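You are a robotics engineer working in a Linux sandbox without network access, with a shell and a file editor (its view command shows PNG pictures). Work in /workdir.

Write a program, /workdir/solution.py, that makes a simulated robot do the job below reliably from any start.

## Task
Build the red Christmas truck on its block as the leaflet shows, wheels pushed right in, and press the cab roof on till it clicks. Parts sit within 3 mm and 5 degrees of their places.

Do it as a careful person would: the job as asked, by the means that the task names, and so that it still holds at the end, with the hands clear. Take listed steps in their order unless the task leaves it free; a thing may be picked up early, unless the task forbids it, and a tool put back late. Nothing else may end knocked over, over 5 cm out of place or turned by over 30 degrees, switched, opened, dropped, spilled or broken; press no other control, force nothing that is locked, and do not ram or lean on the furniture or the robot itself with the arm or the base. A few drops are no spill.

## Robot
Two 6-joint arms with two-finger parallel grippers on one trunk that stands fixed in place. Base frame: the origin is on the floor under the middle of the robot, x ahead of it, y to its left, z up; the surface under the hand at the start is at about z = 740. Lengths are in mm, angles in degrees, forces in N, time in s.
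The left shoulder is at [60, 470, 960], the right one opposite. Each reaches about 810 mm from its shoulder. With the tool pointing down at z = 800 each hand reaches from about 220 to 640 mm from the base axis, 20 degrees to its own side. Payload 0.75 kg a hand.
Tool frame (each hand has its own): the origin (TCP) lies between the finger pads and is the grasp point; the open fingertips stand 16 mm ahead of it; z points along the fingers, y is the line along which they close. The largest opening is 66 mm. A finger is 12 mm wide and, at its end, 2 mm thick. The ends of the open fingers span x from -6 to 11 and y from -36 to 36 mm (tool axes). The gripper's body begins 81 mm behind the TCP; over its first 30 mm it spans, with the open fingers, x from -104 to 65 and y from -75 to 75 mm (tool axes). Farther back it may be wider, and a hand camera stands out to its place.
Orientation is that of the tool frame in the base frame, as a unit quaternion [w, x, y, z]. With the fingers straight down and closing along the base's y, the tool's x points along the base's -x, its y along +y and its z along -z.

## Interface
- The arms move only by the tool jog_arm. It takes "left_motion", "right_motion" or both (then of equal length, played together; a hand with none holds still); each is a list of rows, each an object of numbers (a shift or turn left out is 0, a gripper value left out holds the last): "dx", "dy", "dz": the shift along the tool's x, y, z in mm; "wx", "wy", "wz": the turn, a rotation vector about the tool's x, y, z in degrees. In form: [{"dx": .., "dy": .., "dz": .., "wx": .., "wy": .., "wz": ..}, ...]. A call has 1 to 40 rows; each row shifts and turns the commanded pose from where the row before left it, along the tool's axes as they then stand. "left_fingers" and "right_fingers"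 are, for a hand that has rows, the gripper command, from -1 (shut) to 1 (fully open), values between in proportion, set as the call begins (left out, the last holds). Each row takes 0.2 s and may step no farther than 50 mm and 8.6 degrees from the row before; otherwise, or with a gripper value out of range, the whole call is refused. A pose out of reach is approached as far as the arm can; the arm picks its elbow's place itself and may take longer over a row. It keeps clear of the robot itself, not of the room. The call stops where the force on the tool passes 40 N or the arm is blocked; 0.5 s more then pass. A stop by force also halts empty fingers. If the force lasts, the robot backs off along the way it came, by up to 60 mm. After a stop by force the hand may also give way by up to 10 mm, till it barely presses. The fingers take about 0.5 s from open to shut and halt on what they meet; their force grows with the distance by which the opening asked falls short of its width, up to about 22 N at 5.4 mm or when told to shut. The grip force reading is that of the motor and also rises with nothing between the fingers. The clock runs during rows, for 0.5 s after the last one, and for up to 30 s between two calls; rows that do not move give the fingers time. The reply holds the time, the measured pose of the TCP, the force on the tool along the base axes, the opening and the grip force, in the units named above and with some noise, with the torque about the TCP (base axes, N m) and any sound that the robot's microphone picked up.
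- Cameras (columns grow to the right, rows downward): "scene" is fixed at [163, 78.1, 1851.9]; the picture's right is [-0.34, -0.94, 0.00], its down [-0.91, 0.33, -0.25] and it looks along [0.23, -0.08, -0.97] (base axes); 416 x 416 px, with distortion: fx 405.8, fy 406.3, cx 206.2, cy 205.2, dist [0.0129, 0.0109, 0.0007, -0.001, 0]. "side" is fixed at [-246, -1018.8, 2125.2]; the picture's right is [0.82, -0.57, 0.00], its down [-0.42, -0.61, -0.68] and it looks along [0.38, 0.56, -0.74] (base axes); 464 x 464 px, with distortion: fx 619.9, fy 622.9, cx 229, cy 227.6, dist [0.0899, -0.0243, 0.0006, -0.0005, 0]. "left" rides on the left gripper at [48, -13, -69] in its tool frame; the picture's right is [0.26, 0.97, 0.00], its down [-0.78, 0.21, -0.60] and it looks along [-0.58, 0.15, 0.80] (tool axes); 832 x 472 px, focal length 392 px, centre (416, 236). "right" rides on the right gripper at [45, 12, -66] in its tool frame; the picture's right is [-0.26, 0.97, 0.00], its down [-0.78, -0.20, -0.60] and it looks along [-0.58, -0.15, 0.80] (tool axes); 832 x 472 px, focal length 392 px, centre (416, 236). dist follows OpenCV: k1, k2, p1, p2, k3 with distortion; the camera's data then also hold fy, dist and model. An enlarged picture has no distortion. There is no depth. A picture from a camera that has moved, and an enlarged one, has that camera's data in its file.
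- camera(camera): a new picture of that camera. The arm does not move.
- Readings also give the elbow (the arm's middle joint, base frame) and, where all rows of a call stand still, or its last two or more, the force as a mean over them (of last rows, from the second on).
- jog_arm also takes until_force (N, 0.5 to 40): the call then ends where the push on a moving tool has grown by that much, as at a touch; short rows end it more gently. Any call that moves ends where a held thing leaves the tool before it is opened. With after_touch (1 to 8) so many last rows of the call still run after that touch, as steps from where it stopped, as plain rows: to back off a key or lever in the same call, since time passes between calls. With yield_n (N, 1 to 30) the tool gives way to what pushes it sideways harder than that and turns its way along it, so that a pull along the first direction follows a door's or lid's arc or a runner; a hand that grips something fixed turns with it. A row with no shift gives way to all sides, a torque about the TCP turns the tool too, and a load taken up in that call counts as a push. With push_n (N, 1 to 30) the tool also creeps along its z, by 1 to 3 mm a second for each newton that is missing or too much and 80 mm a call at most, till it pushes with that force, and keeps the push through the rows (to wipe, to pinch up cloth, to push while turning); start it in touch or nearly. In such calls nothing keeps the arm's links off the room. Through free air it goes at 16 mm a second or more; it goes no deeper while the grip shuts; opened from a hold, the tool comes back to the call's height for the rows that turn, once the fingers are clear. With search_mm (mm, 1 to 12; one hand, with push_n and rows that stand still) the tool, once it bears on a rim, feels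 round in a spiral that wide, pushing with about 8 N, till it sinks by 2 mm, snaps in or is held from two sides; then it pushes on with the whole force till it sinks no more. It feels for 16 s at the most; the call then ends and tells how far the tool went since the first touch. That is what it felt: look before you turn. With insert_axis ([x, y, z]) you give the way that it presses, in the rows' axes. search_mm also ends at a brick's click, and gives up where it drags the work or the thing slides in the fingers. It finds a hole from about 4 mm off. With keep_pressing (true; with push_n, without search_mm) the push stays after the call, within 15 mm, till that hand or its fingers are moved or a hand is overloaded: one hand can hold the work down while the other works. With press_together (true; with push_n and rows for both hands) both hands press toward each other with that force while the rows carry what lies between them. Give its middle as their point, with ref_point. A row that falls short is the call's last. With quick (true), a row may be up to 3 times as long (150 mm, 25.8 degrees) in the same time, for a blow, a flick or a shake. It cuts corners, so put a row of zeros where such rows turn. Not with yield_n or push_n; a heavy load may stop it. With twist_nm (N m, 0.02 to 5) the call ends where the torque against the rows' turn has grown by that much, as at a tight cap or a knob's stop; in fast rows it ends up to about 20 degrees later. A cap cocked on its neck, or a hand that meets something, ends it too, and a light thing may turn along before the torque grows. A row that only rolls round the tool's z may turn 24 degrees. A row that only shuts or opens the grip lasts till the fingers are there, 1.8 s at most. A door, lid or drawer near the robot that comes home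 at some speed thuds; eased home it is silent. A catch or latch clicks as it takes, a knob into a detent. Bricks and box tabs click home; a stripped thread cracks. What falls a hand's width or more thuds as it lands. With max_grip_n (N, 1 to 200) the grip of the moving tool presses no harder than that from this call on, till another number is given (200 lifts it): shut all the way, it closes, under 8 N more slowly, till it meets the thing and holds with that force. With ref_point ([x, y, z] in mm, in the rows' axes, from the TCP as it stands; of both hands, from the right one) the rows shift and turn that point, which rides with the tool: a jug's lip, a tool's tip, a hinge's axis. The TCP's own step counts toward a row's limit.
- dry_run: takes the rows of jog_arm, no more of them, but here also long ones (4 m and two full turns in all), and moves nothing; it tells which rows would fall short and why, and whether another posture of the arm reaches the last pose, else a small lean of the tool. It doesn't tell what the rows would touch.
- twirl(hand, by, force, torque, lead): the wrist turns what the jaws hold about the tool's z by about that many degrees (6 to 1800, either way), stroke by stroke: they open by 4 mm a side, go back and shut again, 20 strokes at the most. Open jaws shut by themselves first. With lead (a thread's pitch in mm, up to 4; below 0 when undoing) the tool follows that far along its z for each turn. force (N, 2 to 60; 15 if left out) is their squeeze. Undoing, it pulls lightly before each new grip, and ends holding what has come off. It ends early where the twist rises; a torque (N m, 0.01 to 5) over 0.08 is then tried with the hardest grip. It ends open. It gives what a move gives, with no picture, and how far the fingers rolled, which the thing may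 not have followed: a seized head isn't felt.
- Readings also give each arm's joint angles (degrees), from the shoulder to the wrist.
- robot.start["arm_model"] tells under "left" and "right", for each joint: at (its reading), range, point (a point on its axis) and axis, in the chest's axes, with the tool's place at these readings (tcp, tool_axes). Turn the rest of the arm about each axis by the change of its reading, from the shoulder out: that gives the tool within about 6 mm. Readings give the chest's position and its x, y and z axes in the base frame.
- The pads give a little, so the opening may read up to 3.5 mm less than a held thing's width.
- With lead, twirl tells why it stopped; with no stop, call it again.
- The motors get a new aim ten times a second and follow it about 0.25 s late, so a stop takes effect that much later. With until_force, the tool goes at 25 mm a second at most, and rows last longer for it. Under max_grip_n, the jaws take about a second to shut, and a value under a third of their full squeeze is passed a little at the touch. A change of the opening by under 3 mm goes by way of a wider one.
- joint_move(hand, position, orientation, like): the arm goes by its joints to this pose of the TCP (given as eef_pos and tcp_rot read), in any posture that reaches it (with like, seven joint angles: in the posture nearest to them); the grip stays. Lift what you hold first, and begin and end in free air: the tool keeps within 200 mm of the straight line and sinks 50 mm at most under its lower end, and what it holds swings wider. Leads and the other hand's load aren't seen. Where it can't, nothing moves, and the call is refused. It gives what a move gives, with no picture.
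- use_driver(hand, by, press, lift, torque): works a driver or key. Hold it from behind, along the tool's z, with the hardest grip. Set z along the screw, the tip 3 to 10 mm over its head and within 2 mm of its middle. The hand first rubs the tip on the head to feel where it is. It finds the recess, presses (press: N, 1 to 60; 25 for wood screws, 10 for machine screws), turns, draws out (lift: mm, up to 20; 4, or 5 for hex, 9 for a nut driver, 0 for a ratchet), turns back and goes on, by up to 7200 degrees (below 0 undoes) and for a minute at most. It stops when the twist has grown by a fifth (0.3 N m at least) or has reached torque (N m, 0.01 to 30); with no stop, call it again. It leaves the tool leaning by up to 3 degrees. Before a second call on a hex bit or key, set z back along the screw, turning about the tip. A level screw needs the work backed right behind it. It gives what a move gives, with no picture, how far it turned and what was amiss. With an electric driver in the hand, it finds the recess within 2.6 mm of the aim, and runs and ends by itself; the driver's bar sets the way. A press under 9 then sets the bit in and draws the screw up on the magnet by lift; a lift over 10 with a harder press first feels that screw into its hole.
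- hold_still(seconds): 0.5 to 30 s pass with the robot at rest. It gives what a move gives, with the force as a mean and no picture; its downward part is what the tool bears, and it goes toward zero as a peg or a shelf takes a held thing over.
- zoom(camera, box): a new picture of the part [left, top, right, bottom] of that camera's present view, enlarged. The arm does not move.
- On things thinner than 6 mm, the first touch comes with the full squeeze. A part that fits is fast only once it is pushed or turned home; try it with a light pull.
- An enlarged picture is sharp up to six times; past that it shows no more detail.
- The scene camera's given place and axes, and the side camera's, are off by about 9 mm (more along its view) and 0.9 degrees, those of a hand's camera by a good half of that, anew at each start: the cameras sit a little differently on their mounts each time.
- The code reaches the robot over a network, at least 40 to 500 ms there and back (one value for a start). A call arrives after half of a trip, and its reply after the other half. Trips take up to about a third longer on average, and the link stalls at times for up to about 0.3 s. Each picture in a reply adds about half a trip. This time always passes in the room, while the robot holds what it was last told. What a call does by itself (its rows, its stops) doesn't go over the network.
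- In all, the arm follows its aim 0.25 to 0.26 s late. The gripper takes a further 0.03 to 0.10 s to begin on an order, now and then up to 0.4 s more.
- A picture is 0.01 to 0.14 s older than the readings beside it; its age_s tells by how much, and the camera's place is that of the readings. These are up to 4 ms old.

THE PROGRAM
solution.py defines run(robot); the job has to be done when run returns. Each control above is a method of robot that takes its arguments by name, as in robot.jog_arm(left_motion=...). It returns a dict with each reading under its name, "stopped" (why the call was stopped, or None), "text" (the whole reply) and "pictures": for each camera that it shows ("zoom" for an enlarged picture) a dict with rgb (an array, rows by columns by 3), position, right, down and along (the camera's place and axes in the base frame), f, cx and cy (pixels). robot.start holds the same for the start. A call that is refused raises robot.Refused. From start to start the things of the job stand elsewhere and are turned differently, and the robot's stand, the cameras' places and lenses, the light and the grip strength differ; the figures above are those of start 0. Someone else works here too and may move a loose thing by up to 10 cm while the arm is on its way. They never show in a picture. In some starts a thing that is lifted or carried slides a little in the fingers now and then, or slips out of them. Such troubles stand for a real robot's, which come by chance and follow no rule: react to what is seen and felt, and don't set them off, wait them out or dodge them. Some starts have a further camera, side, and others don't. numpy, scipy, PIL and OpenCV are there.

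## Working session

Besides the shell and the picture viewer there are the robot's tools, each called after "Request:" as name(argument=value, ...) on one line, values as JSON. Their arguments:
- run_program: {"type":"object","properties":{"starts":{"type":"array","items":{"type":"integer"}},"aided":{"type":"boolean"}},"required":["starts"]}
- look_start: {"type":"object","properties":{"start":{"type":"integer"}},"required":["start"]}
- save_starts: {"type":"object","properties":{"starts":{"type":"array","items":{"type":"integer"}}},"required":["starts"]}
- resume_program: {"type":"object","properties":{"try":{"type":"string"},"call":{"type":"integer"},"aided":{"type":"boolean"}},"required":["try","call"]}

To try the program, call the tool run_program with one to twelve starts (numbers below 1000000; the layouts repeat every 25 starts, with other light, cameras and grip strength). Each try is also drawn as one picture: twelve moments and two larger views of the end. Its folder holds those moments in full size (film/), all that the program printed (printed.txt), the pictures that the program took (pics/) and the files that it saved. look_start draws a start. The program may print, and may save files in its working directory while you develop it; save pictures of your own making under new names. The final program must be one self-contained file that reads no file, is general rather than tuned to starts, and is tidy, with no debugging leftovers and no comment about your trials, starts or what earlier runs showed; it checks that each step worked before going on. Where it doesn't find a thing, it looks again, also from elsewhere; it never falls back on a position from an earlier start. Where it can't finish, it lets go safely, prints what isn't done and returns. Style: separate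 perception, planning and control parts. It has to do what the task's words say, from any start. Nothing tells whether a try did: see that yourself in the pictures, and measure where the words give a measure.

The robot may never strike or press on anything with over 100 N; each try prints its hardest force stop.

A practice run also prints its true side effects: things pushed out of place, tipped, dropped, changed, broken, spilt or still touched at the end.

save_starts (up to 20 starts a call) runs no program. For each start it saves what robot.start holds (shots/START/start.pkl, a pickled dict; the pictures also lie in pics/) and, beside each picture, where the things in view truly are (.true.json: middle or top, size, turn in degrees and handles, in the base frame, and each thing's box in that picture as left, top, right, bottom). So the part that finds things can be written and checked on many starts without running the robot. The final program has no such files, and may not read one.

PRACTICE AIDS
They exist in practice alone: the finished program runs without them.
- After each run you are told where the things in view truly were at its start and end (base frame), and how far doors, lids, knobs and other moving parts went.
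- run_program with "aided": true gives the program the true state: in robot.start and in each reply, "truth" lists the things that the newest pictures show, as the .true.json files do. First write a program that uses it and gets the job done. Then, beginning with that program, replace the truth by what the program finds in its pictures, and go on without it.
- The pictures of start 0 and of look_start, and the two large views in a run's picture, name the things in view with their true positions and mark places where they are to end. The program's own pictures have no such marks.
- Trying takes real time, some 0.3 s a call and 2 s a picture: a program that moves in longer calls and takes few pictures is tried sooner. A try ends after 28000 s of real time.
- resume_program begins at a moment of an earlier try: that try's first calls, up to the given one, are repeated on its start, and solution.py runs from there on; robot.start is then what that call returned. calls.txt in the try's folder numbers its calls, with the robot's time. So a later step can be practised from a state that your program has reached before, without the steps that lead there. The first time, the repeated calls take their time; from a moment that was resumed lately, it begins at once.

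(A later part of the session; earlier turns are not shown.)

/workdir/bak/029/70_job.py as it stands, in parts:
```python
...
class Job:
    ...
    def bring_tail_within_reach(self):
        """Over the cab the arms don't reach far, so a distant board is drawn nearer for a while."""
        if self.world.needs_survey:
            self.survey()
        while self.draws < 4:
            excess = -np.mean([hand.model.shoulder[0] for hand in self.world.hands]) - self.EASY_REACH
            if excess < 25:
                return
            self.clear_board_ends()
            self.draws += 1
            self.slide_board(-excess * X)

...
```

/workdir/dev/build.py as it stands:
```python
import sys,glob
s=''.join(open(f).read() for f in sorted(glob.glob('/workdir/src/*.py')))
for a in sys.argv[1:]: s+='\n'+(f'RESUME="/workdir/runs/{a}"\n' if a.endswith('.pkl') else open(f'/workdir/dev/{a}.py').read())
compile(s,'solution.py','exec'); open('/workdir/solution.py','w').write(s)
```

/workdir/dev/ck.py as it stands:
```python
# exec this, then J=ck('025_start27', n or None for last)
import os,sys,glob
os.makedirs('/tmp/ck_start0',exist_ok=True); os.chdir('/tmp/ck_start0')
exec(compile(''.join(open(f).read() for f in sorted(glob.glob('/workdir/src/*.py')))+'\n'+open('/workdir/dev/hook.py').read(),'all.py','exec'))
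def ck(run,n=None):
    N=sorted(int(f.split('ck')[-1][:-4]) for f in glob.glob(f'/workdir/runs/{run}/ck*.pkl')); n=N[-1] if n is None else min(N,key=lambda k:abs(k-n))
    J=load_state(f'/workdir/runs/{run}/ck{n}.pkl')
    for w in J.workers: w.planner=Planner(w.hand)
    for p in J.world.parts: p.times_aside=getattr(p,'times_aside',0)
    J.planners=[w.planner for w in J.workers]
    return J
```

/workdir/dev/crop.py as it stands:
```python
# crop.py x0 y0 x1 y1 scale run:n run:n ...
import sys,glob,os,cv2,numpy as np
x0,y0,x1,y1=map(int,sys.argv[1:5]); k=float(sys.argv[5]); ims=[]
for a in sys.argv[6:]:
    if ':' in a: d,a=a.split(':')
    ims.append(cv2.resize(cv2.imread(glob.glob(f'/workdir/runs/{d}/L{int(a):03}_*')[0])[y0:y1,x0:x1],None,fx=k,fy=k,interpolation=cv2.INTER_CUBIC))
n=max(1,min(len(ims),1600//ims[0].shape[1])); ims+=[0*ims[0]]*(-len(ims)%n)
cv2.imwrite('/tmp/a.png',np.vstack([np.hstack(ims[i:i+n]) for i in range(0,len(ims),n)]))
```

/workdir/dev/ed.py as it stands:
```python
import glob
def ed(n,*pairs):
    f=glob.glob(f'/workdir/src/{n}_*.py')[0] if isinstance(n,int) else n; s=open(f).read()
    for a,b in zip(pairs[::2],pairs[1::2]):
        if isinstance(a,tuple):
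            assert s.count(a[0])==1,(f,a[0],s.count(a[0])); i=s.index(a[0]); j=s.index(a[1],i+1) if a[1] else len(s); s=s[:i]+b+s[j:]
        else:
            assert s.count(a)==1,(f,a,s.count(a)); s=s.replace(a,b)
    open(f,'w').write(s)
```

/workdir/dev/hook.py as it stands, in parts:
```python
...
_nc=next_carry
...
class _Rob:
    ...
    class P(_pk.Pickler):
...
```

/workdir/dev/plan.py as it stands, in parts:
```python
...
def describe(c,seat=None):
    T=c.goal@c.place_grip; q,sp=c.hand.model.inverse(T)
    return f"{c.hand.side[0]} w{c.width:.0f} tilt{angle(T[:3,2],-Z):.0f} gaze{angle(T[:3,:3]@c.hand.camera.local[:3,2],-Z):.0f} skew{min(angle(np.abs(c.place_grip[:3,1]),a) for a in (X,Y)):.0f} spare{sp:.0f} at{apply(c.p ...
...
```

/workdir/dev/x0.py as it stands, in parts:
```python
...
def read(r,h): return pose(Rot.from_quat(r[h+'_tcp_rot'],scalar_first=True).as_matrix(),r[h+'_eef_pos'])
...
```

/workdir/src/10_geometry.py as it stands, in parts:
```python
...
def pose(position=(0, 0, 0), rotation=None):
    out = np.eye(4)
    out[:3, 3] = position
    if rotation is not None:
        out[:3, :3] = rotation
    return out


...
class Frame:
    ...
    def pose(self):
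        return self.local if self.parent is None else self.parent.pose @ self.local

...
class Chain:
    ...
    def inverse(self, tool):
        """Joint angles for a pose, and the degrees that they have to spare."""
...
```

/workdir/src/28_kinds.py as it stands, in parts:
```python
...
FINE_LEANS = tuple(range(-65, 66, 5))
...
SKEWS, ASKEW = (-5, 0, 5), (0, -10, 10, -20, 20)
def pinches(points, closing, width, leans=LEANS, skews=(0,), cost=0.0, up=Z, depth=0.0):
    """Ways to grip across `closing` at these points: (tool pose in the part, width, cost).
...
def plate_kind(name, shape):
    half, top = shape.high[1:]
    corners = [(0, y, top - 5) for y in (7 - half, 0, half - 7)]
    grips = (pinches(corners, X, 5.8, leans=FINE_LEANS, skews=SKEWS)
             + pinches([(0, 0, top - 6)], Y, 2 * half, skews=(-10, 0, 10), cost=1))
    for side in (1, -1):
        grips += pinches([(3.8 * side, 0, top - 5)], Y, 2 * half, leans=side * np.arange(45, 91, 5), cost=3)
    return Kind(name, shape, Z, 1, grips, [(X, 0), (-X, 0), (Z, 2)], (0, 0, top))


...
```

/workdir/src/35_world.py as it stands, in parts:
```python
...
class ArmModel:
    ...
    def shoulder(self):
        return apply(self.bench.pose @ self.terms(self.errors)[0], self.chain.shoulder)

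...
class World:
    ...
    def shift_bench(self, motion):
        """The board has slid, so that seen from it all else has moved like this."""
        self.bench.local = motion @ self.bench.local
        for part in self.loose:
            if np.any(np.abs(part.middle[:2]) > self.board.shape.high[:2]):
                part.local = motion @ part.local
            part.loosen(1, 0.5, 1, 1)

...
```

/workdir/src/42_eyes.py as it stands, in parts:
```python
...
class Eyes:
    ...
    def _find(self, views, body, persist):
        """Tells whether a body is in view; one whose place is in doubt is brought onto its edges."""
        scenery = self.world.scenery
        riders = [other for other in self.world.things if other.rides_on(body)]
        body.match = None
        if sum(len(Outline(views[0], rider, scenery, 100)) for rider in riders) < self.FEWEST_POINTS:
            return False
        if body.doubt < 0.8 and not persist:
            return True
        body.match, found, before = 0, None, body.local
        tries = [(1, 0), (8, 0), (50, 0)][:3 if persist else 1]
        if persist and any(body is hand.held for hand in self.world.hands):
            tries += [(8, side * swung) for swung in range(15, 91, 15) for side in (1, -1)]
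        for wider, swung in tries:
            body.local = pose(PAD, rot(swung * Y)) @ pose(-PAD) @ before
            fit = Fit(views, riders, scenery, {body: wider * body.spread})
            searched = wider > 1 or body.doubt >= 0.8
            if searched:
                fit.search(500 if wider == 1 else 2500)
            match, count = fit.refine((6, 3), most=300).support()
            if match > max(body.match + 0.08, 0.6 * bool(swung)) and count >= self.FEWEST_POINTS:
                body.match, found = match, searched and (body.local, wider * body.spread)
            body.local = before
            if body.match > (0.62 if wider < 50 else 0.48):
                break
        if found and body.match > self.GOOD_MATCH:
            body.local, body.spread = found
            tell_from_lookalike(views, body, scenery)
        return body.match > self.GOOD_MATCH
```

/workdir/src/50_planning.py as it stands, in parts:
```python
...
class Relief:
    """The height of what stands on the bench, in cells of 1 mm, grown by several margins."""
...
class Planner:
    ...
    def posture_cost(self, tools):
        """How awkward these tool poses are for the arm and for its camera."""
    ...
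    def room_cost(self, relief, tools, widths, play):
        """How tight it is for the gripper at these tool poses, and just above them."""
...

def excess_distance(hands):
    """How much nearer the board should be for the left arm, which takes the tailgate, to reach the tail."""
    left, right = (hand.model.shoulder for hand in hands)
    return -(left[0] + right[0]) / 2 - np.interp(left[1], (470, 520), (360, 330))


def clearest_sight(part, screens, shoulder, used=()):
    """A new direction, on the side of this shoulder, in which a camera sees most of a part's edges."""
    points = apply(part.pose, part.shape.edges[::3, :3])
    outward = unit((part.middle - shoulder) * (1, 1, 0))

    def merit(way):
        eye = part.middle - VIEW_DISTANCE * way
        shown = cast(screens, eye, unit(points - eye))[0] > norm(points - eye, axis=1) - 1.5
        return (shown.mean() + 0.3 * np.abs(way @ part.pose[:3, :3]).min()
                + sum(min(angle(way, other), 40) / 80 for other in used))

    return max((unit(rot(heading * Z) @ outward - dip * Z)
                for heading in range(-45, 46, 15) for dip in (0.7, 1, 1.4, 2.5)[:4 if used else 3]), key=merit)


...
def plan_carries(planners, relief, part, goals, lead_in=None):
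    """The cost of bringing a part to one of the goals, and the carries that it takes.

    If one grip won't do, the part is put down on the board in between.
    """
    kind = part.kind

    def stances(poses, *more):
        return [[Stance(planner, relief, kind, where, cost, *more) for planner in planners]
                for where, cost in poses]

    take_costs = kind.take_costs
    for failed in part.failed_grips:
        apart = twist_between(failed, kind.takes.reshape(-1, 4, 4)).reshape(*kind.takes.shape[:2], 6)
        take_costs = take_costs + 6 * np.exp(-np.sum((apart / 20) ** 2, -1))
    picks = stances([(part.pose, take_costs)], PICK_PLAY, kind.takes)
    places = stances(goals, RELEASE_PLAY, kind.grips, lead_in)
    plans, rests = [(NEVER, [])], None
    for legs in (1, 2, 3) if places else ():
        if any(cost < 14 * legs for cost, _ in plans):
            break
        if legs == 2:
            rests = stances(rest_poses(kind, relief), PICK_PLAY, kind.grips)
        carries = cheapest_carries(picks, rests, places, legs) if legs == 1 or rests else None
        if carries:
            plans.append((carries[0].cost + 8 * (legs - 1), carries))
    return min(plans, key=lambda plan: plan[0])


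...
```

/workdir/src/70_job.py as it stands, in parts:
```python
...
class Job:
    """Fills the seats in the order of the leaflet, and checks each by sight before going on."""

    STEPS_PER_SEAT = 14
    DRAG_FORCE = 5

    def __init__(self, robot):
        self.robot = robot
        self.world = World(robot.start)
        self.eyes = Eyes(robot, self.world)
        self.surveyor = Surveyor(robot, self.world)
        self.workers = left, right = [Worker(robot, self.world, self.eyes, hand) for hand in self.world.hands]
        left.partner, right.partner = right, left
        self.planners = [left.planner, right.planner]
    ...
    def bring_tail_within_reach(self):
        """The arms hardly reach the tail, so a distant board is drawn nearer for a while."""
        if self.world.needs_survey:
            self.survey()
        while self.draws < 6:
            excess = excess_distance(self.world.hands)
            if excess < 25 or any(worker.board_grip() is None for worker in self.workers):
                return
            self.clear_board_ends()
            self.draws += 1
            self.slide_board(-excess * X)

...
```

```bash
cd /workdir && sed -n '/^class Chain/,/def eased/p' src/10_geometry.py; cat > /tmp/t.py <<'E'
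exec(open('/workdir/dev/ck.py').read())
J=ck('030_start88',260); W=J.world; seat=[s for s in W.seats if s.kind is ROOF][0]; print([s.name for s in W.seats if s.part])
h=W.hands[1]; print(h.chain.limits if hasattr(h.chain,'limits') else '')
for dx in (0,10,10,10,10):
    W.shift_bench(pose(dx*X)); r=_nc(J.planners,W,seat); print(h.model.shoulder, r and (r[1].cost,describe(r[1],None)))
    p=[p for p in W.loose if p.kind is ROOF][0]; T=(p.pose@ROOF.grips).reshape(-1,4,4); P=J.planners[1]; c=P.posture_cost(T); k=np.argsort(c)[:4]
    print('  ',c[k],P.room_cost(Relief([b for b in W.things if b is not p]),T[k],np.full(4,57.),11),h.model.inverse(T[k[0]]))
E
python /tmp/t.py
```

```text
class Chain:
    """Closed-form kinematics of an arm: waist, shoulder, elbow and a spherical wrist.

    All joints are at zero when the arm points straight up. The methods take stacks as well.
    """

    LEAST_ELBOW, EASY_ELBOW, LEAST_WRIST = 12, 20, 8

    def __init__(self, model, chest):
        real = [0, 1, 3, 4, 5, 6]
        point = apply(chest, np.array(model["point"])[real])
        axis = np.array(model["axis"])[real] @ chest[:3, :3].T
        tool = chest @ pose(model["tcp"], squared_up(np.array(model["tool_axes"]).T))
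        self.shoulder = point[1]
        self.upper = norm(point[2] - point[1])
        self.fore = norm(point[4] - point[2])
        self.hand = norm(tool[:3, 3] - point[4])
        self.low, self.high = np.full(6, -np.inf), np.full(6, np.inf)
        self.middle = np.zeros(6)
        joints = self.inverse(tool)[0]
        sense = np.sign(np.sum(self.axes(joints)[1] * axis, 1))
        at = np.array(model["at"])[real]
        ends = joints[:, None] + sense[:, None] * (np.array(model["range"])[real] - at[:, None])
        self.low, self.high = ends.min(1), ends.max(1)
        self.middle = ends.mean(1)

    def _links(self, joints):
        q = np.moveaxis(np.asarray(joints, float) * RAD, -1, 0)
        upper = rot_z(q[0]) @ rot_y(q[1])
        fore = upper @ rot_y(q[2]) @ rot_z(q[3])
        hand = fore @ rot_y(q[4]) @ rot_z(q[5])
        elbow = self.shoulder + self.upper * upper[..., 2]
        wrist = elbow + self.fore * fore[..., 2]
        return upper, fore, hand, elbow, wrist

    def elbow_and_wrist(self, joints):
        return self._links(joints)[3:]

    def forward(self, joints):
        _, _, hand, _, wrist = self._links(joints)
        out = np.zeros(hand.shape[:-2] + (4, 4))
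        out[..., :3, :3] = hand
        out[..., :3, 3] = wrist + self.hand * hand[..., 2]
        out[..., 3, 3] = 1
        return out

    def axes(self, joints):
        """A point on each joint's axis, and its direction."""
        upper, fore, hand, elbow, wrist = self._links(joints)
        return (np.array([self.shoulder, self.shoulder, elbow, wrist, wrist, wrist]),
                np.array([Z, upper[:, 1], upper[:, 1], fore[:, 2], fore[:, 1], hand[:, 2]]))

    def jacobian(self, joints):
        """Twist of the tool, in its own axes, for a degree of each joint."""
        tool = self.forward(joints)
        point, axis = self.axes(joints)
        shift = np.cross(axis, tool[:3, 3] - point) * RAD
        return np.hstack([shift @ tool[:3, :3], axis @ tool[:3, :3]]).T

    def inverse(self, tool):
        """Joint angles for a pose, and the degrees that they have to spare."""
        reach = tool[..., :3, 3] - self.hand * tool[..., :3, 2] - self.shoulder
        flat = np.hypot(reach[..., 0], reach[..., 1])
        cosine = (np.sum(reach ** 2, -1) - self.upper ** 2 - self.fore ** 2) / (
            2 * self.upper * self.fore)
        waist = np.arctan2(reach[..., 1], reach[..., 0])
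        elbow = np.arccos(np.clip(cosine, -1, 1))
        lean = np.arctan2(flat, reach[..., 2]) - np.arctan2(
            self.fore * np.sin(elbow), self.upper + self.fore * np.cos(elbow))
        rest = np.swapaxes(rot_z(waist) @ rot_y(lean + elbow), -1, -2) @ tool[..., :3, :3]
        joints = np.stack([waist, lean, elbow, np.arctan2(rest[..., 1, 2], rest[..., 0, 2]),
                           np.arccos(np.clip(rest[..., 2, 2], -1, 1)),
                           np.arctan2(rest[..., 2, 1], -rest[..., 2, 0])], -1) / RAD
        joints = (joints - self.middle + 180) % 360 - 180 + self.middle
        return joints, self.spare(joints)

    def spare(self, joints):
        """The degrees left to the nearest limit, or to a nearly straight elbow or wrist."""
        bent = np.minimum(joints[..., 2] - self.LEAST_ELBOW, joints[..., 4] - self.LEAST_WRIST)
        return np.minimum(bent, np.minimum(joints - self.low, self.high - joints).min(-1))

    def eased(self, tool):
['front left wheel', 'front right wheel', 'rear right wheel', 'rear left wheel', 'cab', 'hood']

[-363.7 -419.2  211. ] (np.float64(1.548643946647644), 'r w57 tilt0 gaze36 skew0 spare27 at[0. 0. 8.]')
   [0. 0. 0. 0.] [1.5 1.5 1.5 1.5] (array([ 38.8,  27.7, 122.4,  -1.1,  30.9, -49.8]), np.float64(22.2931247592864))
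[-353.7 -419.2  211. ] (np.float64(20.16823959350586), 'r w57 tilt30 gaze10 skew0 spare34 at[ -0. -25.   8.]')
   [0. 0. 0. 0.] [1000. 1000. 1000. 1000.] (array([ 40.1,  26.8, 124. ,  -1.1,  30.1, -48.5]), np.float64(21.48772583097383))
[-343.7 -419.2  211. ] None
   [0. 0. 0. 0.] [1025. 1025. 1025. 1025.] (array([ 41.4,  26. , 125.7,  -1.1,  29.3, -47.2]), np.float64(20.70545224454517))
[-333.7 -419.2  211. ] None
   [0. 0. 0. 0.] [2000. 2000. 2000. 2000.] (array([ 46.4,  27.1, 123.5,  -1.1,  30.3, -42.1]), np.float64(21.73990888551066))
[-323.7 -419.2  211. ] None
   [0.  0.  0.1 0.1] [2000. 2000. 2000. 2000.] (array([ 47.9,  26.4, 125. ,  -1.1,  29.6, -40.6]), np.float64(21.035969676078196))
```

```bash
cd /workdir && cat > /tmp/e.py <<'E'
exec(open('/workdir/dev/ed.py').read())
ed(50,('def excess_distance','def clearest_sight('),'',
'''    for legs in (1, 2, 3) if places else ():
        if any(cost < 14 * legs for cost, _ in plans):
''','''    for legs, too_dear in ((1, 0), (2, 18), (3, 42)) if places else ():
        if any(cost < too_dear for cost, _ in plans):
''')
ed(70,'''    DRAG_FORCE = 5
''','''    EASY_REACH, DRAG_FORCE = 362, 5
''','excess_distance(self.world.hands)','-np.mean([hand.model.shoulder[0] for hand in self.world.hands]) - self.EASY_REACH')
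E
python /tmp/e.py; python dev/build.py hook truthsurvey && (for p in "8 9" "0 11" "21 17"; do set -- $p; timeout 250 python dev/fake.py $1 > /tmp/o1 & timeout 250 python dev/fake.py $2 >/tmp/o2; wait; cat /tmp/o1 /tmp/o2 | grep -E "cost [1-9][0-9]|None|built|Not done|CRASH|tailgate" | cut -c1-135; done);  python dev/build.py hook
```

```text
The truck is built.
 292.4 == rear left wheel 0.6s wheel [-135. 124. 23.] cost 13 l w46 tilt10 gaze27 skew0 spare26 at[ 0. -9. -3.]
 682.4 == left bed side 1.3s bed side [ 53. 142. 17.] cost 10 l w14 tilt5 gaze32 skew0 spare33 at[ 0. 0. 30.]
 724.0 == left bed side 0.3s bed side [-108. 238. 16.] cost 10 l w14 tilt21 gaze21 skew5 spare9 at[ 0. 0. 30.] short0/0
 851.7 == tailgate 0.9s tailgate [ 45. 260. 24.] cost 11 l w6 tilt0 gaze37 skew0 spare37 at[ 0. -20. 39.]
 897.9 == tailgate 0.1s tailgate [-108. 238. 21.] cost 7 r w6 tilt40 gaze10 skew0 spare15 at[ 0. 0. 39.] short0/0
1221.2 == right stake rail 0.2s stake rail [ 304. -321. 13.] cost 13 r w6 tilt15 gaze22 skew0 spare30 at[-26. 0. 24.] short0/0
The truck is built.
 780.0 == left bed side 0.3s bed side [-98. 183. 16.] cost 10 l w14 tilt21 gaze20 skew5 spare9 at[ 0. 0. 30.] short0/0
 910.8 == tailgate 0.8s tailgate [ 45. 260. 24.] cost 8 l w6 tilt0 gaze36 skew0 spare41 at[ 0. -20. 39.]
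 954.6 == tailgate 0.1s tailgate [-131. 186. 21.] cost 4 r w6 tilt30 gaze10 skew0 spare13 at[ 0. 0. 39.] short0/0
CRASH                                                        ~^^^^^^^^
AttributeError: 'NoneType' object has no attribute 'camera'
 614.8 == left bed side 0.2s bed side [ 12. 155. 16.] cost 16 l w14 tilt21 gaze21 skew5 spare8 at[ 0. 0. 30.] short0/0
 739.1 == tailgate 0.8s tailgate [ 45. 260. 24.] cost 9 l w6 tilt0 gaze37 skew0 spare40 at[ 0. -20. 39.]
 785.7 == tailgate 0.1s tailgate [-105. 213. 21.] cost 5 r w6 tilt35 gaze9 skew0 spare14 at[ 0. 0. 39.] short0/0
CRASH                                                        ~^^^^^^^^
AttributeError: 'NoneType' object has no attribute 'camera'
 702.7 == left bed side 0.4s bed side [ 75. 130. 17.] cost 11 l w14 tilt21 gaze21 skew5 spare9 at[ 0. 0. 30.] short0/0
 760.2 == right bed side 0.2s bed side [231. -74. 17.] cost 15 r w14 tilt20 gaze18 skew0 spare26 at[ 0. 0. 30.] short0/0
 838.8 == tailgate 0.8s tailgate [ 45. 260. 24.] cost 9 l w6 tilt0 gaze37 skew0 spare40 at[ 0. -20. 39.]
 885.4 == tailgate 0.1s tailgate [-105. 213. 21.] cost 5 r w6 tilt35 gaze9 skew0 spare14 at[ 0. 0. 39.] short0/0
The truck is built.
 639.5 == left bed side 0.3s bed side [ 75. 130. 17.] cost 11 l w14 tilt21 gaze21 skew5 spare9 at[ 0. 0. 30.] short0/0
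 769.2 == tailgate 0.8s tailgate [ 45. 260. 24.] cost 9 l w6 tilt0 gaze37 skew0 spare39 at[ 0. -20. 39.]
 815.8 == tailgate 0.1s tailgate [-105. 222. 21.] cost 5 r w6 tilt35 gaze9 skew0 spare14 at[ 0. 0. 39.] short0/0
CRASH                                                        ~^^^^^^^^
AttributeError: 'NoneType' object has no attribute 'camera'
 277.7 == rear right wheel 1.5s wheel [ -55. -124. 23.] cost 21 l w46 tilt20 gaze56 skew0 spare14 at[ 0. -10. -3.] short7/0
 642.9 == grille 0.7s grille [-25. 245. 24.] cost 11 l w46 tilt10 gaze27 skew0 spare41 at[ 0. 0. 38.] short3/0
 768.4 == right bed side 0.4s bed side [ 28. -125. 17.] cost 13 l w14 tilt30 gaze67 skew5 spare14 at[50. 0. 26.] short0/0
 827.1 == tailgate 0.1s tailgate [ 45. 260. 24.] cost 1 l w6 tilt25 gaze14 skew0 spare18 at[ 0. 0. 39.] short0/0
```

```bash
cd /workdir && python dev/crop.py 200 0 640 330 1.2 030_start34:116 117 118 119 120 126
```

```text
(no output)
```

View /tmp/a.png

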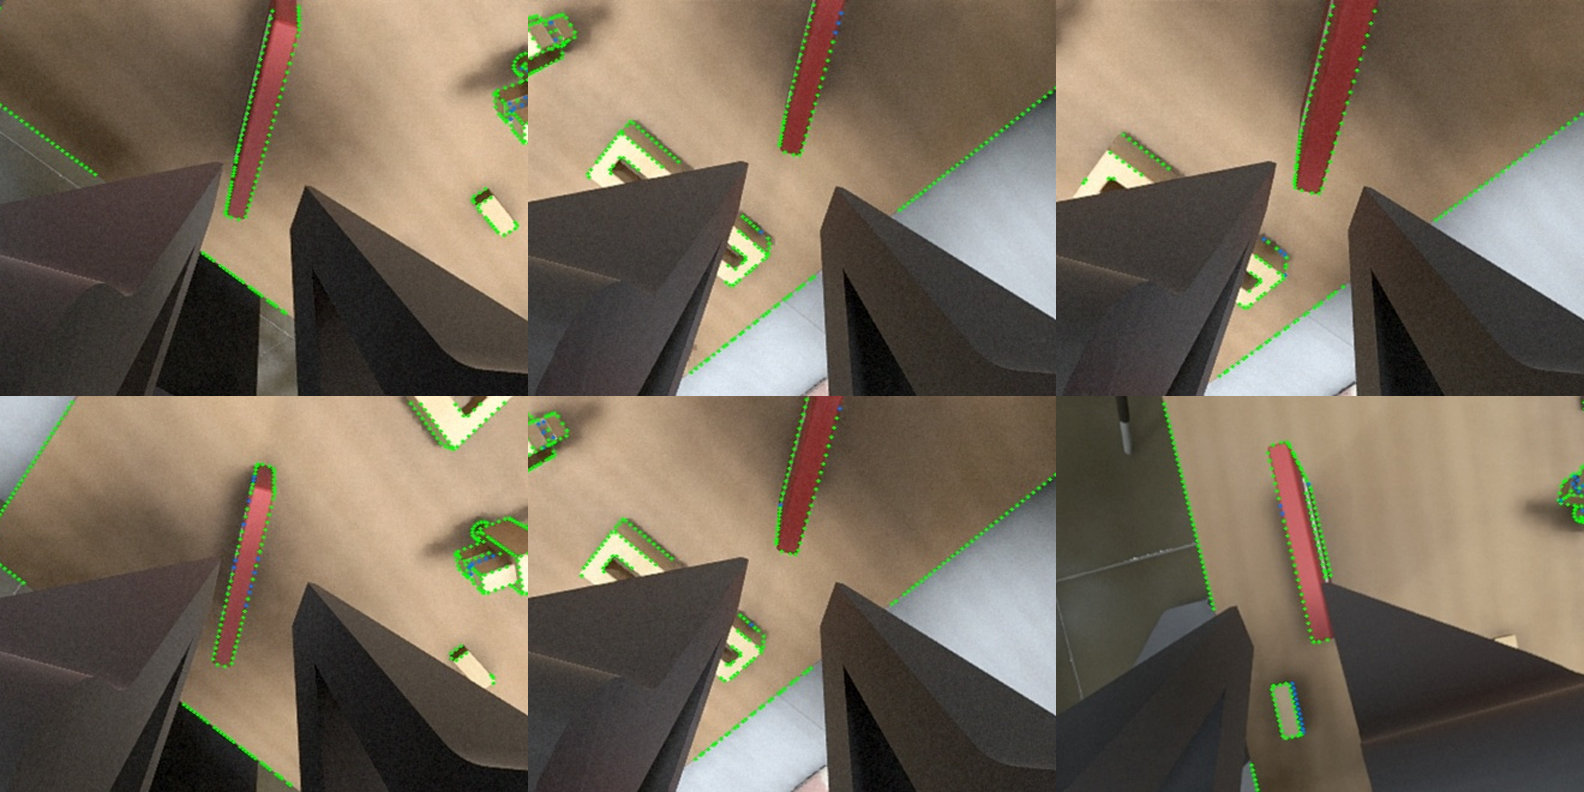

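```bash
cd /workdir && cat > /tmp/e.py <<'E'
exec(open('/workdir/dev/ed.py').read())
ed(42,'''            if match > max(body.match + 0.08, 0.6 * bool(swung)) and count >= self.FEWEST_POINTS:''',
'''            if count >= self.FEWEST_POINTS and match > max(body.match + 1.8 / np.sqrt(count), 0.6 * bool(swung)):''')
ed(28,'''    corners = [(0, y, top - 5) for y in (7 - half, 0, half - 7)]
    grips = (pinches(corners, X, 5.8, leans=FINE_LEANS, skews=SKEWS)
             + pinches([(0, 0, top - 6)], Y, 2 * half, skews=(-10, 0, 10), cost=1))
''','''    grips = pinches([(0, 0, top - 6)], Y, 2 * half, skews=(-10, 0, 10), cost=1)
    for y in (7 - half, 0, half - 7):
        grips += pinches([(0, y, top - 5)], X, 5.8, leans=FINE_LEANS, skews=SKEWS, cost=abs(y) / 20)
''')
E
python /tmp/e.py; python dev/build.py hook
```

```text
(no output)
```

Request:
run_program(starts=[40,46,48,30,58,36])

```text
start 40: the program ran to its end; ended at 1796 s after 742 calls; force stops 0; side effects: none; picture: runs/031_start40/film.png
truly, at the start (base frame, mm): truck wheel middle [340.0, 174.0, 771.0], turned 180.0 degrees; truck wheel middle [507.0, 128.0, 771.0], turned 92.0 degrees; bed side middle [619.0, 174.0, 766.0], turned 176.0 degrees; stake rail middle [600.0, 311.0, 771.0], turned 77.0 degrees; little fir tree middle [685.0, 349.0, 790.0], turned 42.0 degrees; truck wheel middle [340.0, -74.0, 771.0], turned 0.0 degrees; truck wheel middle [441.0, -125.0, 771.0], turned 115.0 degrees; bed side middle [737.0, -234.0, 757.0], turned 128.0 degrees; stake rail middle [578.0, -94.0, 771.0], turned -4.0 degrees; little fir tree middle [536.0, -42.0, 799.0], turned -52.0 degrees; truck hood middle [349.0, 275.0, 768.0], turned 160.0 degrees; truck cab middle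 [493.0, -234.0, 789.0], turned -158.0 degrees; radiator grille middle [450.0, 295.0, 773.0], turned 0.0 degrees; tailgate middle [520.0, 310.0, 773.0], turned 0.0 degrees; cab roof middle [341.0, -151.0, 756.0], turned 85.0 degrees; truck chassis middle [472.0, 50.0, 781.0], turned 0.0 degrees
truly, at the end (base frame, mm): truck wheel middle [391.0, 91.0, 775.0], turned 179.0 degrees; truck wheel middle [545.0, 86.0, 775.0], turned 178.0 degrees; bed side middle [545.0, 91.0, 802.0], turned 179.0 degrees; stake rail middle [544.0, 82.0, 827.0], turned 178.0 degrees; little fir tree middle [518.0, 49.0, 826.0], turned -75.0 degrees; truck wheel middle [542.0, 9.0, 775.0], turned -2.0 degrees; truck wheel middle [389.0, 13.0, 775.0], turned -2.0 degrees; bed side middle [542.0, 5.0, 802.0], turned -2.0 degrees; stake rail middle [542.0, 13.0, 827.0], turned -2.0 degrees; little fir tree middle [570.0, 47.0, 826.0], turned 172.0 degrees; truck hood middle [390.0, 52.0, 804.0], turned 179.0 degrees; truck cab middle [455.0, 50.0, 825.0], turned 179.0 degrees; radiator grille middle [350.0, 53.0, 797.0], turned -1.0 degrees; tailgate middle [593.0, 46.0, 797.0], turned -1.0 degrees; cab roof middle [455.0, 50.0, 864.0], turned 179.0 degrees; cross panel middle [447.0, -765.0, 804.0], turned -90.0 degrees
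The truck is built.

start 46: the program ran to its end; ended at 3874 s after 1389 calls; force stops 0; side effects: none; picture: runs/031_start46/film.png
truly, at the start (base frame, mm): truck wheel middle [340.0, 74.0, 771.0], turned -180.0 degrees; truck wheel middle [420.0, 74.0, 771.0], turned -180.0 degrees; bed side middle [550.0, 80.0, 766.0], turned -180.0 degrees; stake rail middle [606.0, 222.0, 771.0], turned -49.0 degrees; little fir tree middle [449.0, 129.0, 799.0], turned -81.0 degrees; truck wheel middle [340.0, -174.0, 771.0], turned 0.0 degrees; truck wheel middle [486.0, -184.0, 771.0], turned 143.0 degrees; bed side middle [602.0, -188.0, 766.0], turned -153.0 degrees; stake rail middle [620.0, -367.0, 762.0], turned -169.0 degrees; little fir tree middle [605.0, -315.0, 801.0], turned 0.0 degrees; truck hood middle [340.0, 229.0, 768.0], turned -23.0 degrees; truck cab middle [470.0, -302.0, 789.0], turned -42.0 degrees; radiator grille middle [450.0, 195.0, 773.0], turned 0.0 degrees; tailgate middle [520.0, 210.0, 773.0], turned 0.0 degrees; cab roof middle [331.0, -300.0, 756.0], turned 124.0 degrees; truck chassis middle [472.0, -50.0, 781.0], turned 0.0 degrees
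truly, at the end (base frame, mm): truck wheel middle [538.0, -9.0, 775.0], turned -178.0 degrees; truck wheel middle [384.0, -14.0, 775.0], turned -178.0 degrees; bed side middle [537.0, -5.0, 802.0], turned -178.0 degrees; stake rail middle [617.0, 237.0, 760.0], turned -46.0 degrees; little fir tree middle [565.0, -47.0, 826.0], turned -136.0 degrees; truck wheel middle [386.0, -92.0, 775.0], turned 3.0 degrees; truck wheel middle [540.0, -87.0, 775.0], turned 2.0 degrees; bed side middle [540.0, -90.0, 802.0], turned 2.0 degrees; stake rail middle [537.0, -13.0, 827.0], turned -178.0 degrees; little fir tree middle [513.0, -48.0, 826.0], turned -147.0 degrees; truck hood middle [385.0, -53.0, 804.0], turned -178.0 degrees; truck cab middle [450.0, -51.0, 825.0], turned -178.0 degrees; radiator grille middle [345.0, -54.0, 797.0], turned 2.0 degrees; tailgate middle [588.0, -46.0, 797.0], turned 2.0 degrees; cab roof middle [450.0, -51.0, 864.0], turned -178.0 degrees; red napkin middle [426.0, 425.0, 756.0], its own corners [[405.0, 524.0, 741.0], [333.0, 417.0, 745.0], [394.0, 330.0, 769.0], [527.0, 463.0, 741.0]], 35% lying open
At the right stake rail: no stake rail can be brought to its place.
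At the right stake rail: no stake rail can be brought to its place.
At the right stake rail: no stake rail can be brought to its place.
At the right stake rail: no stake rail can be brought to its place.
At the right stake rail: no stake rail can be brought to its place.
At the right stake rail: no stake rail can be brought to its place.
At the right stake rail: no stake rail can be brought to its place.
At the right stake rail: no stake rail can be brought to its place.
At the right stake rail: no stake rail can be brought to its place.
At the right stake rail: no stake rail can be brought to its place.
At the right stake rail: no stake rail can be brought to its place.
At the right stake rail: no stake rail can be brought to its place.
At the right stake rail: no stake rail can be brought to its place.
At the right stake rail: no stake rail can be brought to its place.
Not done: right stake rail.

start 48: the program ran to its end; ended at 1447 s after 627 calls; force stops 0; side effects: none; picture: runs/031_start48/film.png
truly, at the start (base frame, mm): truck wheel middle [290.0, 124.0, 771.0], turned -180.0 degrees; truck wheel middle [370.0, 124.0, 771.0], turned -180.0 degrees; bed side middle [486.0, 131.0, 766.0], turned 20.0 degrees; stake rail middle [525.0, 195.0, 775.0], turned 0.0 degrees; little fir tree middle [622.0, 271.0, 790.0], turned -11.0 degrees; truck wheel middle [297.0, -92.0, 771.0], turned -49.0 degrees; truck wheel middle [439.0, -89.0, 771.0], turned 113.0 degrees; bed side middle [546.0, -114.0, 766.0], turned -55.0 degrees; stake rail middle [525.0, -195.0, 775.0], turned 0.0 degrees; little fir tree middle [566.0, -300.0, 799.0], turned 19.0 degrees; truck hood middle [284.0, 244.0, 768.0], turned -95.0 degrees; truck cab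 middle [404.0, -269.0, 789.0], turned 33.0 degrees; radiator grille middle [400.0, 245.0, 773.0], turned 0.0 degrees; tailgate middle [470.0, 260.0, 773.0], turned 0.0 degrees; cab roof middle [258.0, -223.0, 756.0], turned 16.0 degrees; truck chassis middle [422.0, 0.0, 781.0], turned 0.0 degrees
truly, at the end (base frame, mm): truck wheel middle [498.0, 35.0, 775.0], turned 178.0 degrees; truck wheel middle [345.0, 42.0, 775.0], turned 177.0 degrees; bed side middle [499.0, 40.0, 802.0], turned 178.0 degrees; stake rail middle [498.0, 32.0, 827.0], turned -2.0 degrees; little fir tree middle [471.0, -2.0, 826.0], turned 7.0 degrees; truck wheel middle [341.0, -36.0, 775.0], turned -4.0 degrees; truck wheel middle [496.0, -42.0, 775.0], turned -1.0 degrees; bed side middle [495.0, -46.0, 802.0], turned -3.0 degrees; stake rail middle [496.0, -38.0, 827.0], turned -3.0 degrees; little fir tree middle [523.0, -5.0, 826.0], turned -48.0 degrees; truck hood middle [343.0, 3.0, 804.0], turned 178.0 degrees; truck cab middle [408.0, 0.0, 825.0], turned -2.0 degrees; radiator grille middle [303.0, 5.0, 797.0], turned -3.0 degrees; tailgate middle [547.0, -5.0, 797.0], turned -2.0 degrees; cab roof middle [408.0, 0.0, 864.0], turned -2.0 degrees; cross panel middle [397.0, -815.0, 804.0], turned -90.0 degrees
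The truck is built.

start 30: the program ran to its end; ended at 1563 s after 646 calls; force stops 0; side effects: none; picture: runs/031_start30/film.png
truly, at the start (base frame, mm): truck wheel middle [297.0, 186.0, 771.0], turned -129.0 degrees; truck wheel middle [469.0, 185.0, 771.0], turned -76.0 degrees; bed side middle [567.0, 173.0, 766.0], turned 3.0 degrees; stake rail middle [525.0, 295.0, 775.0], turned 0.0 degrees; little fir tree middle [555.0, 238.0, 799.0], turned 70.0 degrees; truck wheel middle [290.0, -24.0, 771.0], turned 0.0 degrees; truck wheel middle [348.0, -24.0, 771.0], turned -87.0 degrees; bed side middle [500.0, -30.0, 766.0], turned 0.0 degrees; stake rail middle [480.0, -109.0, 771.0], turned -53.0 degrees; little fir tree middle [387.0, -194.0, 799.0], turned 165.0 degrees; truck hood middle [315.0, 322.0, 768.0], turned -27.0 degrees; truck cab middle [381.0, -97.0, 789.0], turned -79.0 degrees; radiator grille middle [400.0, 345.0, 773.0], turned 0.0 degrees; tailgate middle [470.0, 360.0, 773.0], turned 0.0 degrees; cab roof middle [290.0, -140.0, 756.0], turned 0.0 degrees; truck chassis middle [422.0, 100.0, 781.0], turned 0.0 degrees
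truly, at the end (base frame, mm): truck wheel middle [342.0, 137.0, 775.0], turned -179.0 degrees; truck wheel middle [496.0, 138.0, 775.0], turned -180.0 degrees; bed side middle [496.0, 142.0, 802.0], turned -180.0 degrees; stake rail middle [496.0, 134.0, 827.0], turned 0.0 degrees; little fir tree middle [522.0, 100.0, 826.0], turned 63.0 degrees; truck wheel middle [497.0, 61.0, 775.0], turned -1.0 degrees; truck wheel middle [342.0, 60.0, 775.0], turned 1.0 degrees; bed side middle [496.0, 56.0, 802.0], turned 0.0 degrees; stake rail middle [496.0, 64.0, 827.0], turned 0.0 degrees; little fir tree middle [470.0, 100.0, 826.0], turned 110.0 degrees; truck hood middle [343.0, 99.0, 804.0], turned 0.0 degrees; truck cab middle [407.0, 99.0, 825.0], turned 0.0 degrees; radiator grille middle [302.0, 99.0, 797.0], turned 0.0 degrees; tailgate middle [546.0, 100.0, 797.0], turned 0.0 degrees; cab roof middle [407.0, 99.0, 864.0], turned 0.0 degrees; cross panel middle [397.0, -715.0, 804.0], turned -90.0 degrees
The truck is built.

start 58: the program ran to its end; ended at 1804 s after 777 calls; force stops 0; side effects: none; picture: runs/031_start58/film.png
truly, at the start (base frame, mm): truck wheel middle [390.0, 74.0, 771.0], turned -180.0 degrees; truck wheel middle [461.0, 41.0, 771.0], turned -88.0 degrees; bed side middle [578.0, 92.0, 766.0], turned -13.0 degrees; stake rail middle [625.0, 145.0, 775.0], turned 0.0 degrees; little fir tree middle [459.0, 112.0, 799.0], turned 108.0 degrees; truck wheel middle [365.0, -180.0, 771.0], turned -150.0 degrees; truck wheel middle [487.0, -154.0, 771.0], turned -67.0 degrees; bed side middle [658.0, -182.0, 766.0], turned -26.0 degrees; stake rail middle [726.0, -371.0, 762.0], turned -109.0 degrees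; little fir tree middle [604.0, -313.0, 799.0], turned 142.0 degrees; truck hood middle [389.0, 230.0, 768.0], turned 106.0 degrees; truck cab middle [514.0, -331.0, 789.0], turned -56.0 degrees; radiator grille middle [500.0, 195.0, 773.0], turned 0.0 degrees; tailgate middle [570.0, 210.0, 773.0], turned 0.0 degrees; cab roof middle [390.0, -290.0, 756.0], turned 0.0 degrees; truck chassis middle [522.0, -50.0, 781.0], turned 0.0 degrees
truly, at the end (base frame, mm): truck wheel middle [596.0, -14.0, 775.0], turned 177.0 degrees; truck wheel middle [443.0, -9.0, 775.0], turned 178.0 degrees; bed side middle [596.0, -10.0, 802.0], turned 178.0 degrees; stake rail middle [596.0, -18.0, 827.0], turned -2.0 degrees; little fir tree middle [621.0, -54.0, 826.0], turned 27.0 degrees; truck wheel middle [594.0, -92.0, 775.0], turned -1.0 degrees; truck wheel middle [440.0, -85.0, 775.0], turned -2.0 degrees; bed side middle [593.0, -96.0, 802.0], turned -3.0 degrees; stake rail middle [593.0, -88.0, 827.0], turned 177.0 degrees; little fir tree middle [569.0, -52.0, 826.0], turned 113.0 degrees; truck hood middle [441.0, -47.0, 804.0], turned -2.0 degrees; truck cab middle [506.0, -50.0, 825.0], turned -2.0 degrees; radiator grille middle [401.0, -46.0, 797.0], turned -2.0 degrees; tailgate middle [645.0, -55.0, 797.0], turned -2.0 degrees; cab roof middle [506.0, -50.0, 864.0], turned -2.0 degrees; red napkin middle [476.0, 425.0, 756.0], its own corners [[455.0, 524.0, 741.0], [383.0, 417.0, 745.0], [444.0, 330.0, 769.0], [577.0, 463.0, 741.0]], 35% lying open
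The truck is built.

start 36: the program ran to its end; ended at 2004 s after 875 calls; force stops 0; side effects: none; picture: runs/031_start36/film.png
truly, at the start (base frame, mm): truck wheel middle [285.0, 92.0, 762.0], turned -80.0 degrees; truck wheel middle [386.0, 85.0, 771.0], turned -128.0 degrees; bed side middle [550.0, 80.0, 766.0], turned 180.0 degrees; stake rail middle [572.0, 112.0, 763.0], turned -5.0 degrees; little fir tree middle [669.0, 220.0, 790.0], turned 60.0 degrees; truck wheel middle [331.0, -191.0, 771.0], turned 132.0 degrees; truck wheel middle [420.0, -174.0, 771.0], turned 0.0 degrees; bed side middle [653.0, -124.0, 766.0], turned 83.0 degrees; stake rail middle [513.0, -180.0, 771.0], turned 19.0 degrees; little fir tree middle [525.0, -294.0, 799.0], turned 32.0 degrees; truck hood middle [367.0, 211.0, 768.0], turned 52.0 degrees; truck cab middle [430.0, -290.0, 789.0], turned 0.0 degrees; radiator grille middle [450.0, 195.0, 773.0], turned 0.0 degrees; tailgate middle [520.0, 210.0, 773.0], turned 0.0 degrees; cab roof middle [319.0, -323.0, 756.0], turned 164.0 degrees; truck chassis middle [472.0, -50.0, 781.0], turned 0.0 degrees
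truly, at the end (base frame, mm): truck wheel middle [545.0, -10.0, 775.0], turned -179.0 degrees; truck wheel middle [392.0, -14.0, 775.0], turned -179.0 degrees; bed side middle [545.0, -6.0, 802.0], turned -179.0 degrees; stake rail middle [546.0, -84.0, 827.0], turned -179.0 degrees; little fir tree middle [520.0, -49.0, 826.0], turned 4.0 degrees; truck wheel middle [393.0, -90.0, 775.0], turned 1.0 degrees; truck wheel middle [547.0, -88.0, 775.0], turned -171.0 degrees; bed side middle [547.0, -92.0, 802.0], turned 1.0 degrees; stake rail middle [545.0, -14.0, 827.0], turned 1.0 degrees; little fir tree middle [572.0, -48.0, 826.0], turned -31.0 degrees; truck hood middle [392.0, -52.0, 804.0], turned -179.0 degrees; truck cab middle [457.0, -51.0, 825.0], turned 1.0 degrees; radiator grille middle [352.0, -52.0, 797.0], turned 1.0 degrees; tailgate middle [596.0, -48.0, 797.0], turned 1.0 degrees; cab roof middle [457.0, -51.0, 864.0], turned 1.0 degrees; red napkin middle [426.0, 425.0, 756.0], its own corners [[405.0, 524.0, 741.0], [333.0, 417.0, 745.0], [394.0, 330.0, 769.0], [527.0, 463.0, 741.0]], 35% lying open
At the front right wheel: the wheel is no longer where it was.
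The truck is built.
```

```bash
cd /workdir && mkdir -p bak/031 && cp src/*.py bak/031/ && ls runs/031_start46 | head -80 && wc -l src/*.py && grep -n "" runs/031_start46/printed.txt | head -40
```

```text
L001_survey.jpg
L002_get_ready.jpg
L003_get_ready.jpg
L004_view.jpg
L005_pick.jpg
L006_pick.jpg
L007_watch.jpg
L008_watch.jpg
L009_watch.jpg
L010_watch.jpg
L011_view.jpg
L012__touch.jpg
L013_view.jpg
L014_view.jpg
L015_pick.jpg
L016_pick.jpg
L017_watch.jpg
L018_watch.jpg
L019_watch.jpg
L020_watch.jpg
L021_watch.jpg
L022_view.jpg
L023_hold_board.jpg
L024_hold_board.jpg
L025_hold_board.jpg
L026_hold_board.jpg
L027_survey.jpg
L028_view.jpg
L029_pick.jpg
L030_pick.jpg
L031_watch.jpg
L032_watch.jpg
L033_watch.jpg
L034_watch.jpg
L035_view.jpg
L036__touch.jpg
L037_view.jpg
L038_pick.jpg
L039_pick.jpg
L040_watch.jpg
L041_watch.jpg
L042_watch.jpg
L043_watch.jpg
L044_view.jpg
L045_pick.jpg
L046_pick.jpg
L047_watch.jpg
L048_watch.jpg
L049_watch.jpg
L050_watch.jpg
L051_view.jpg
L052_watch.jpg
L053_watch.jpg
L054_watch.jpg
L055_watch.jpg
L056_view.jpg
L057_pick.jpg
L058_pick.jpg
L059_watch.jpg
L060_watch.jpg
L061_watch.jpg
L062_watch.jpg
L063_view.jpg
L064_pick.jpg
L065_pick.jpg
L066_watch.jpg
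L067_watch.jpg
L068_watch.jpg
L069_watch.jpg
L070_view.jpg
L071_pick.jpg
L072_pick.jpg
L073_watch.jpg
L074_watch.jpg
L075_view.jpg
L076_watch.jpg
L077_watch.jpg
L078_watch.jpg
L079_watch.jpg
L080_watch.jpg
   236 src/10_geometry.py
   196 src/20_solids.py
   109 src/25_kit.py
    33 src/26_bench.py
   177 src/28_kinds.py
   275 src/30_vision.py
   250 src/35_world.py
   134 src/42_eyes.py
   443 src/50_planning.py
   357 src/55_survey.py
   237 src/60_control.py
   314 src/65_skills.py
   253 src/70_job.py
  3014 total
1:At the right stake rail: no stake rail can be brought to its place.
2:At the right stake rail: no stake rail can be brought to its place.
3:At the right stake rail: no stake rail can be brought to its place.
4:At the right stake rail: no stake rail can be brought to its place.
5:At the right stake rail: no stake rail can be brought to its place.
6:At the right stake rail: no stake rail can be brought to its place.
7:At the right stake rail: no stake rail can be brought to its place.
8:At the right stake rail: no stake rail can be brought to its place.
9:At the right stake rail: no stake rail can be brought to its place.
10:At the right stake rail: no stake rail can be brought to its place.
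11:At the right stake rail: no stake rail can be brought to its place.
12:At the right stake rail: no stake rail can be brought to its place.
13:At the right stake rail: no stake rail can be brought to its place.
14:At the right stake rail: no stake rail can be brought to its place.
15:Not done: right stake rail.
```

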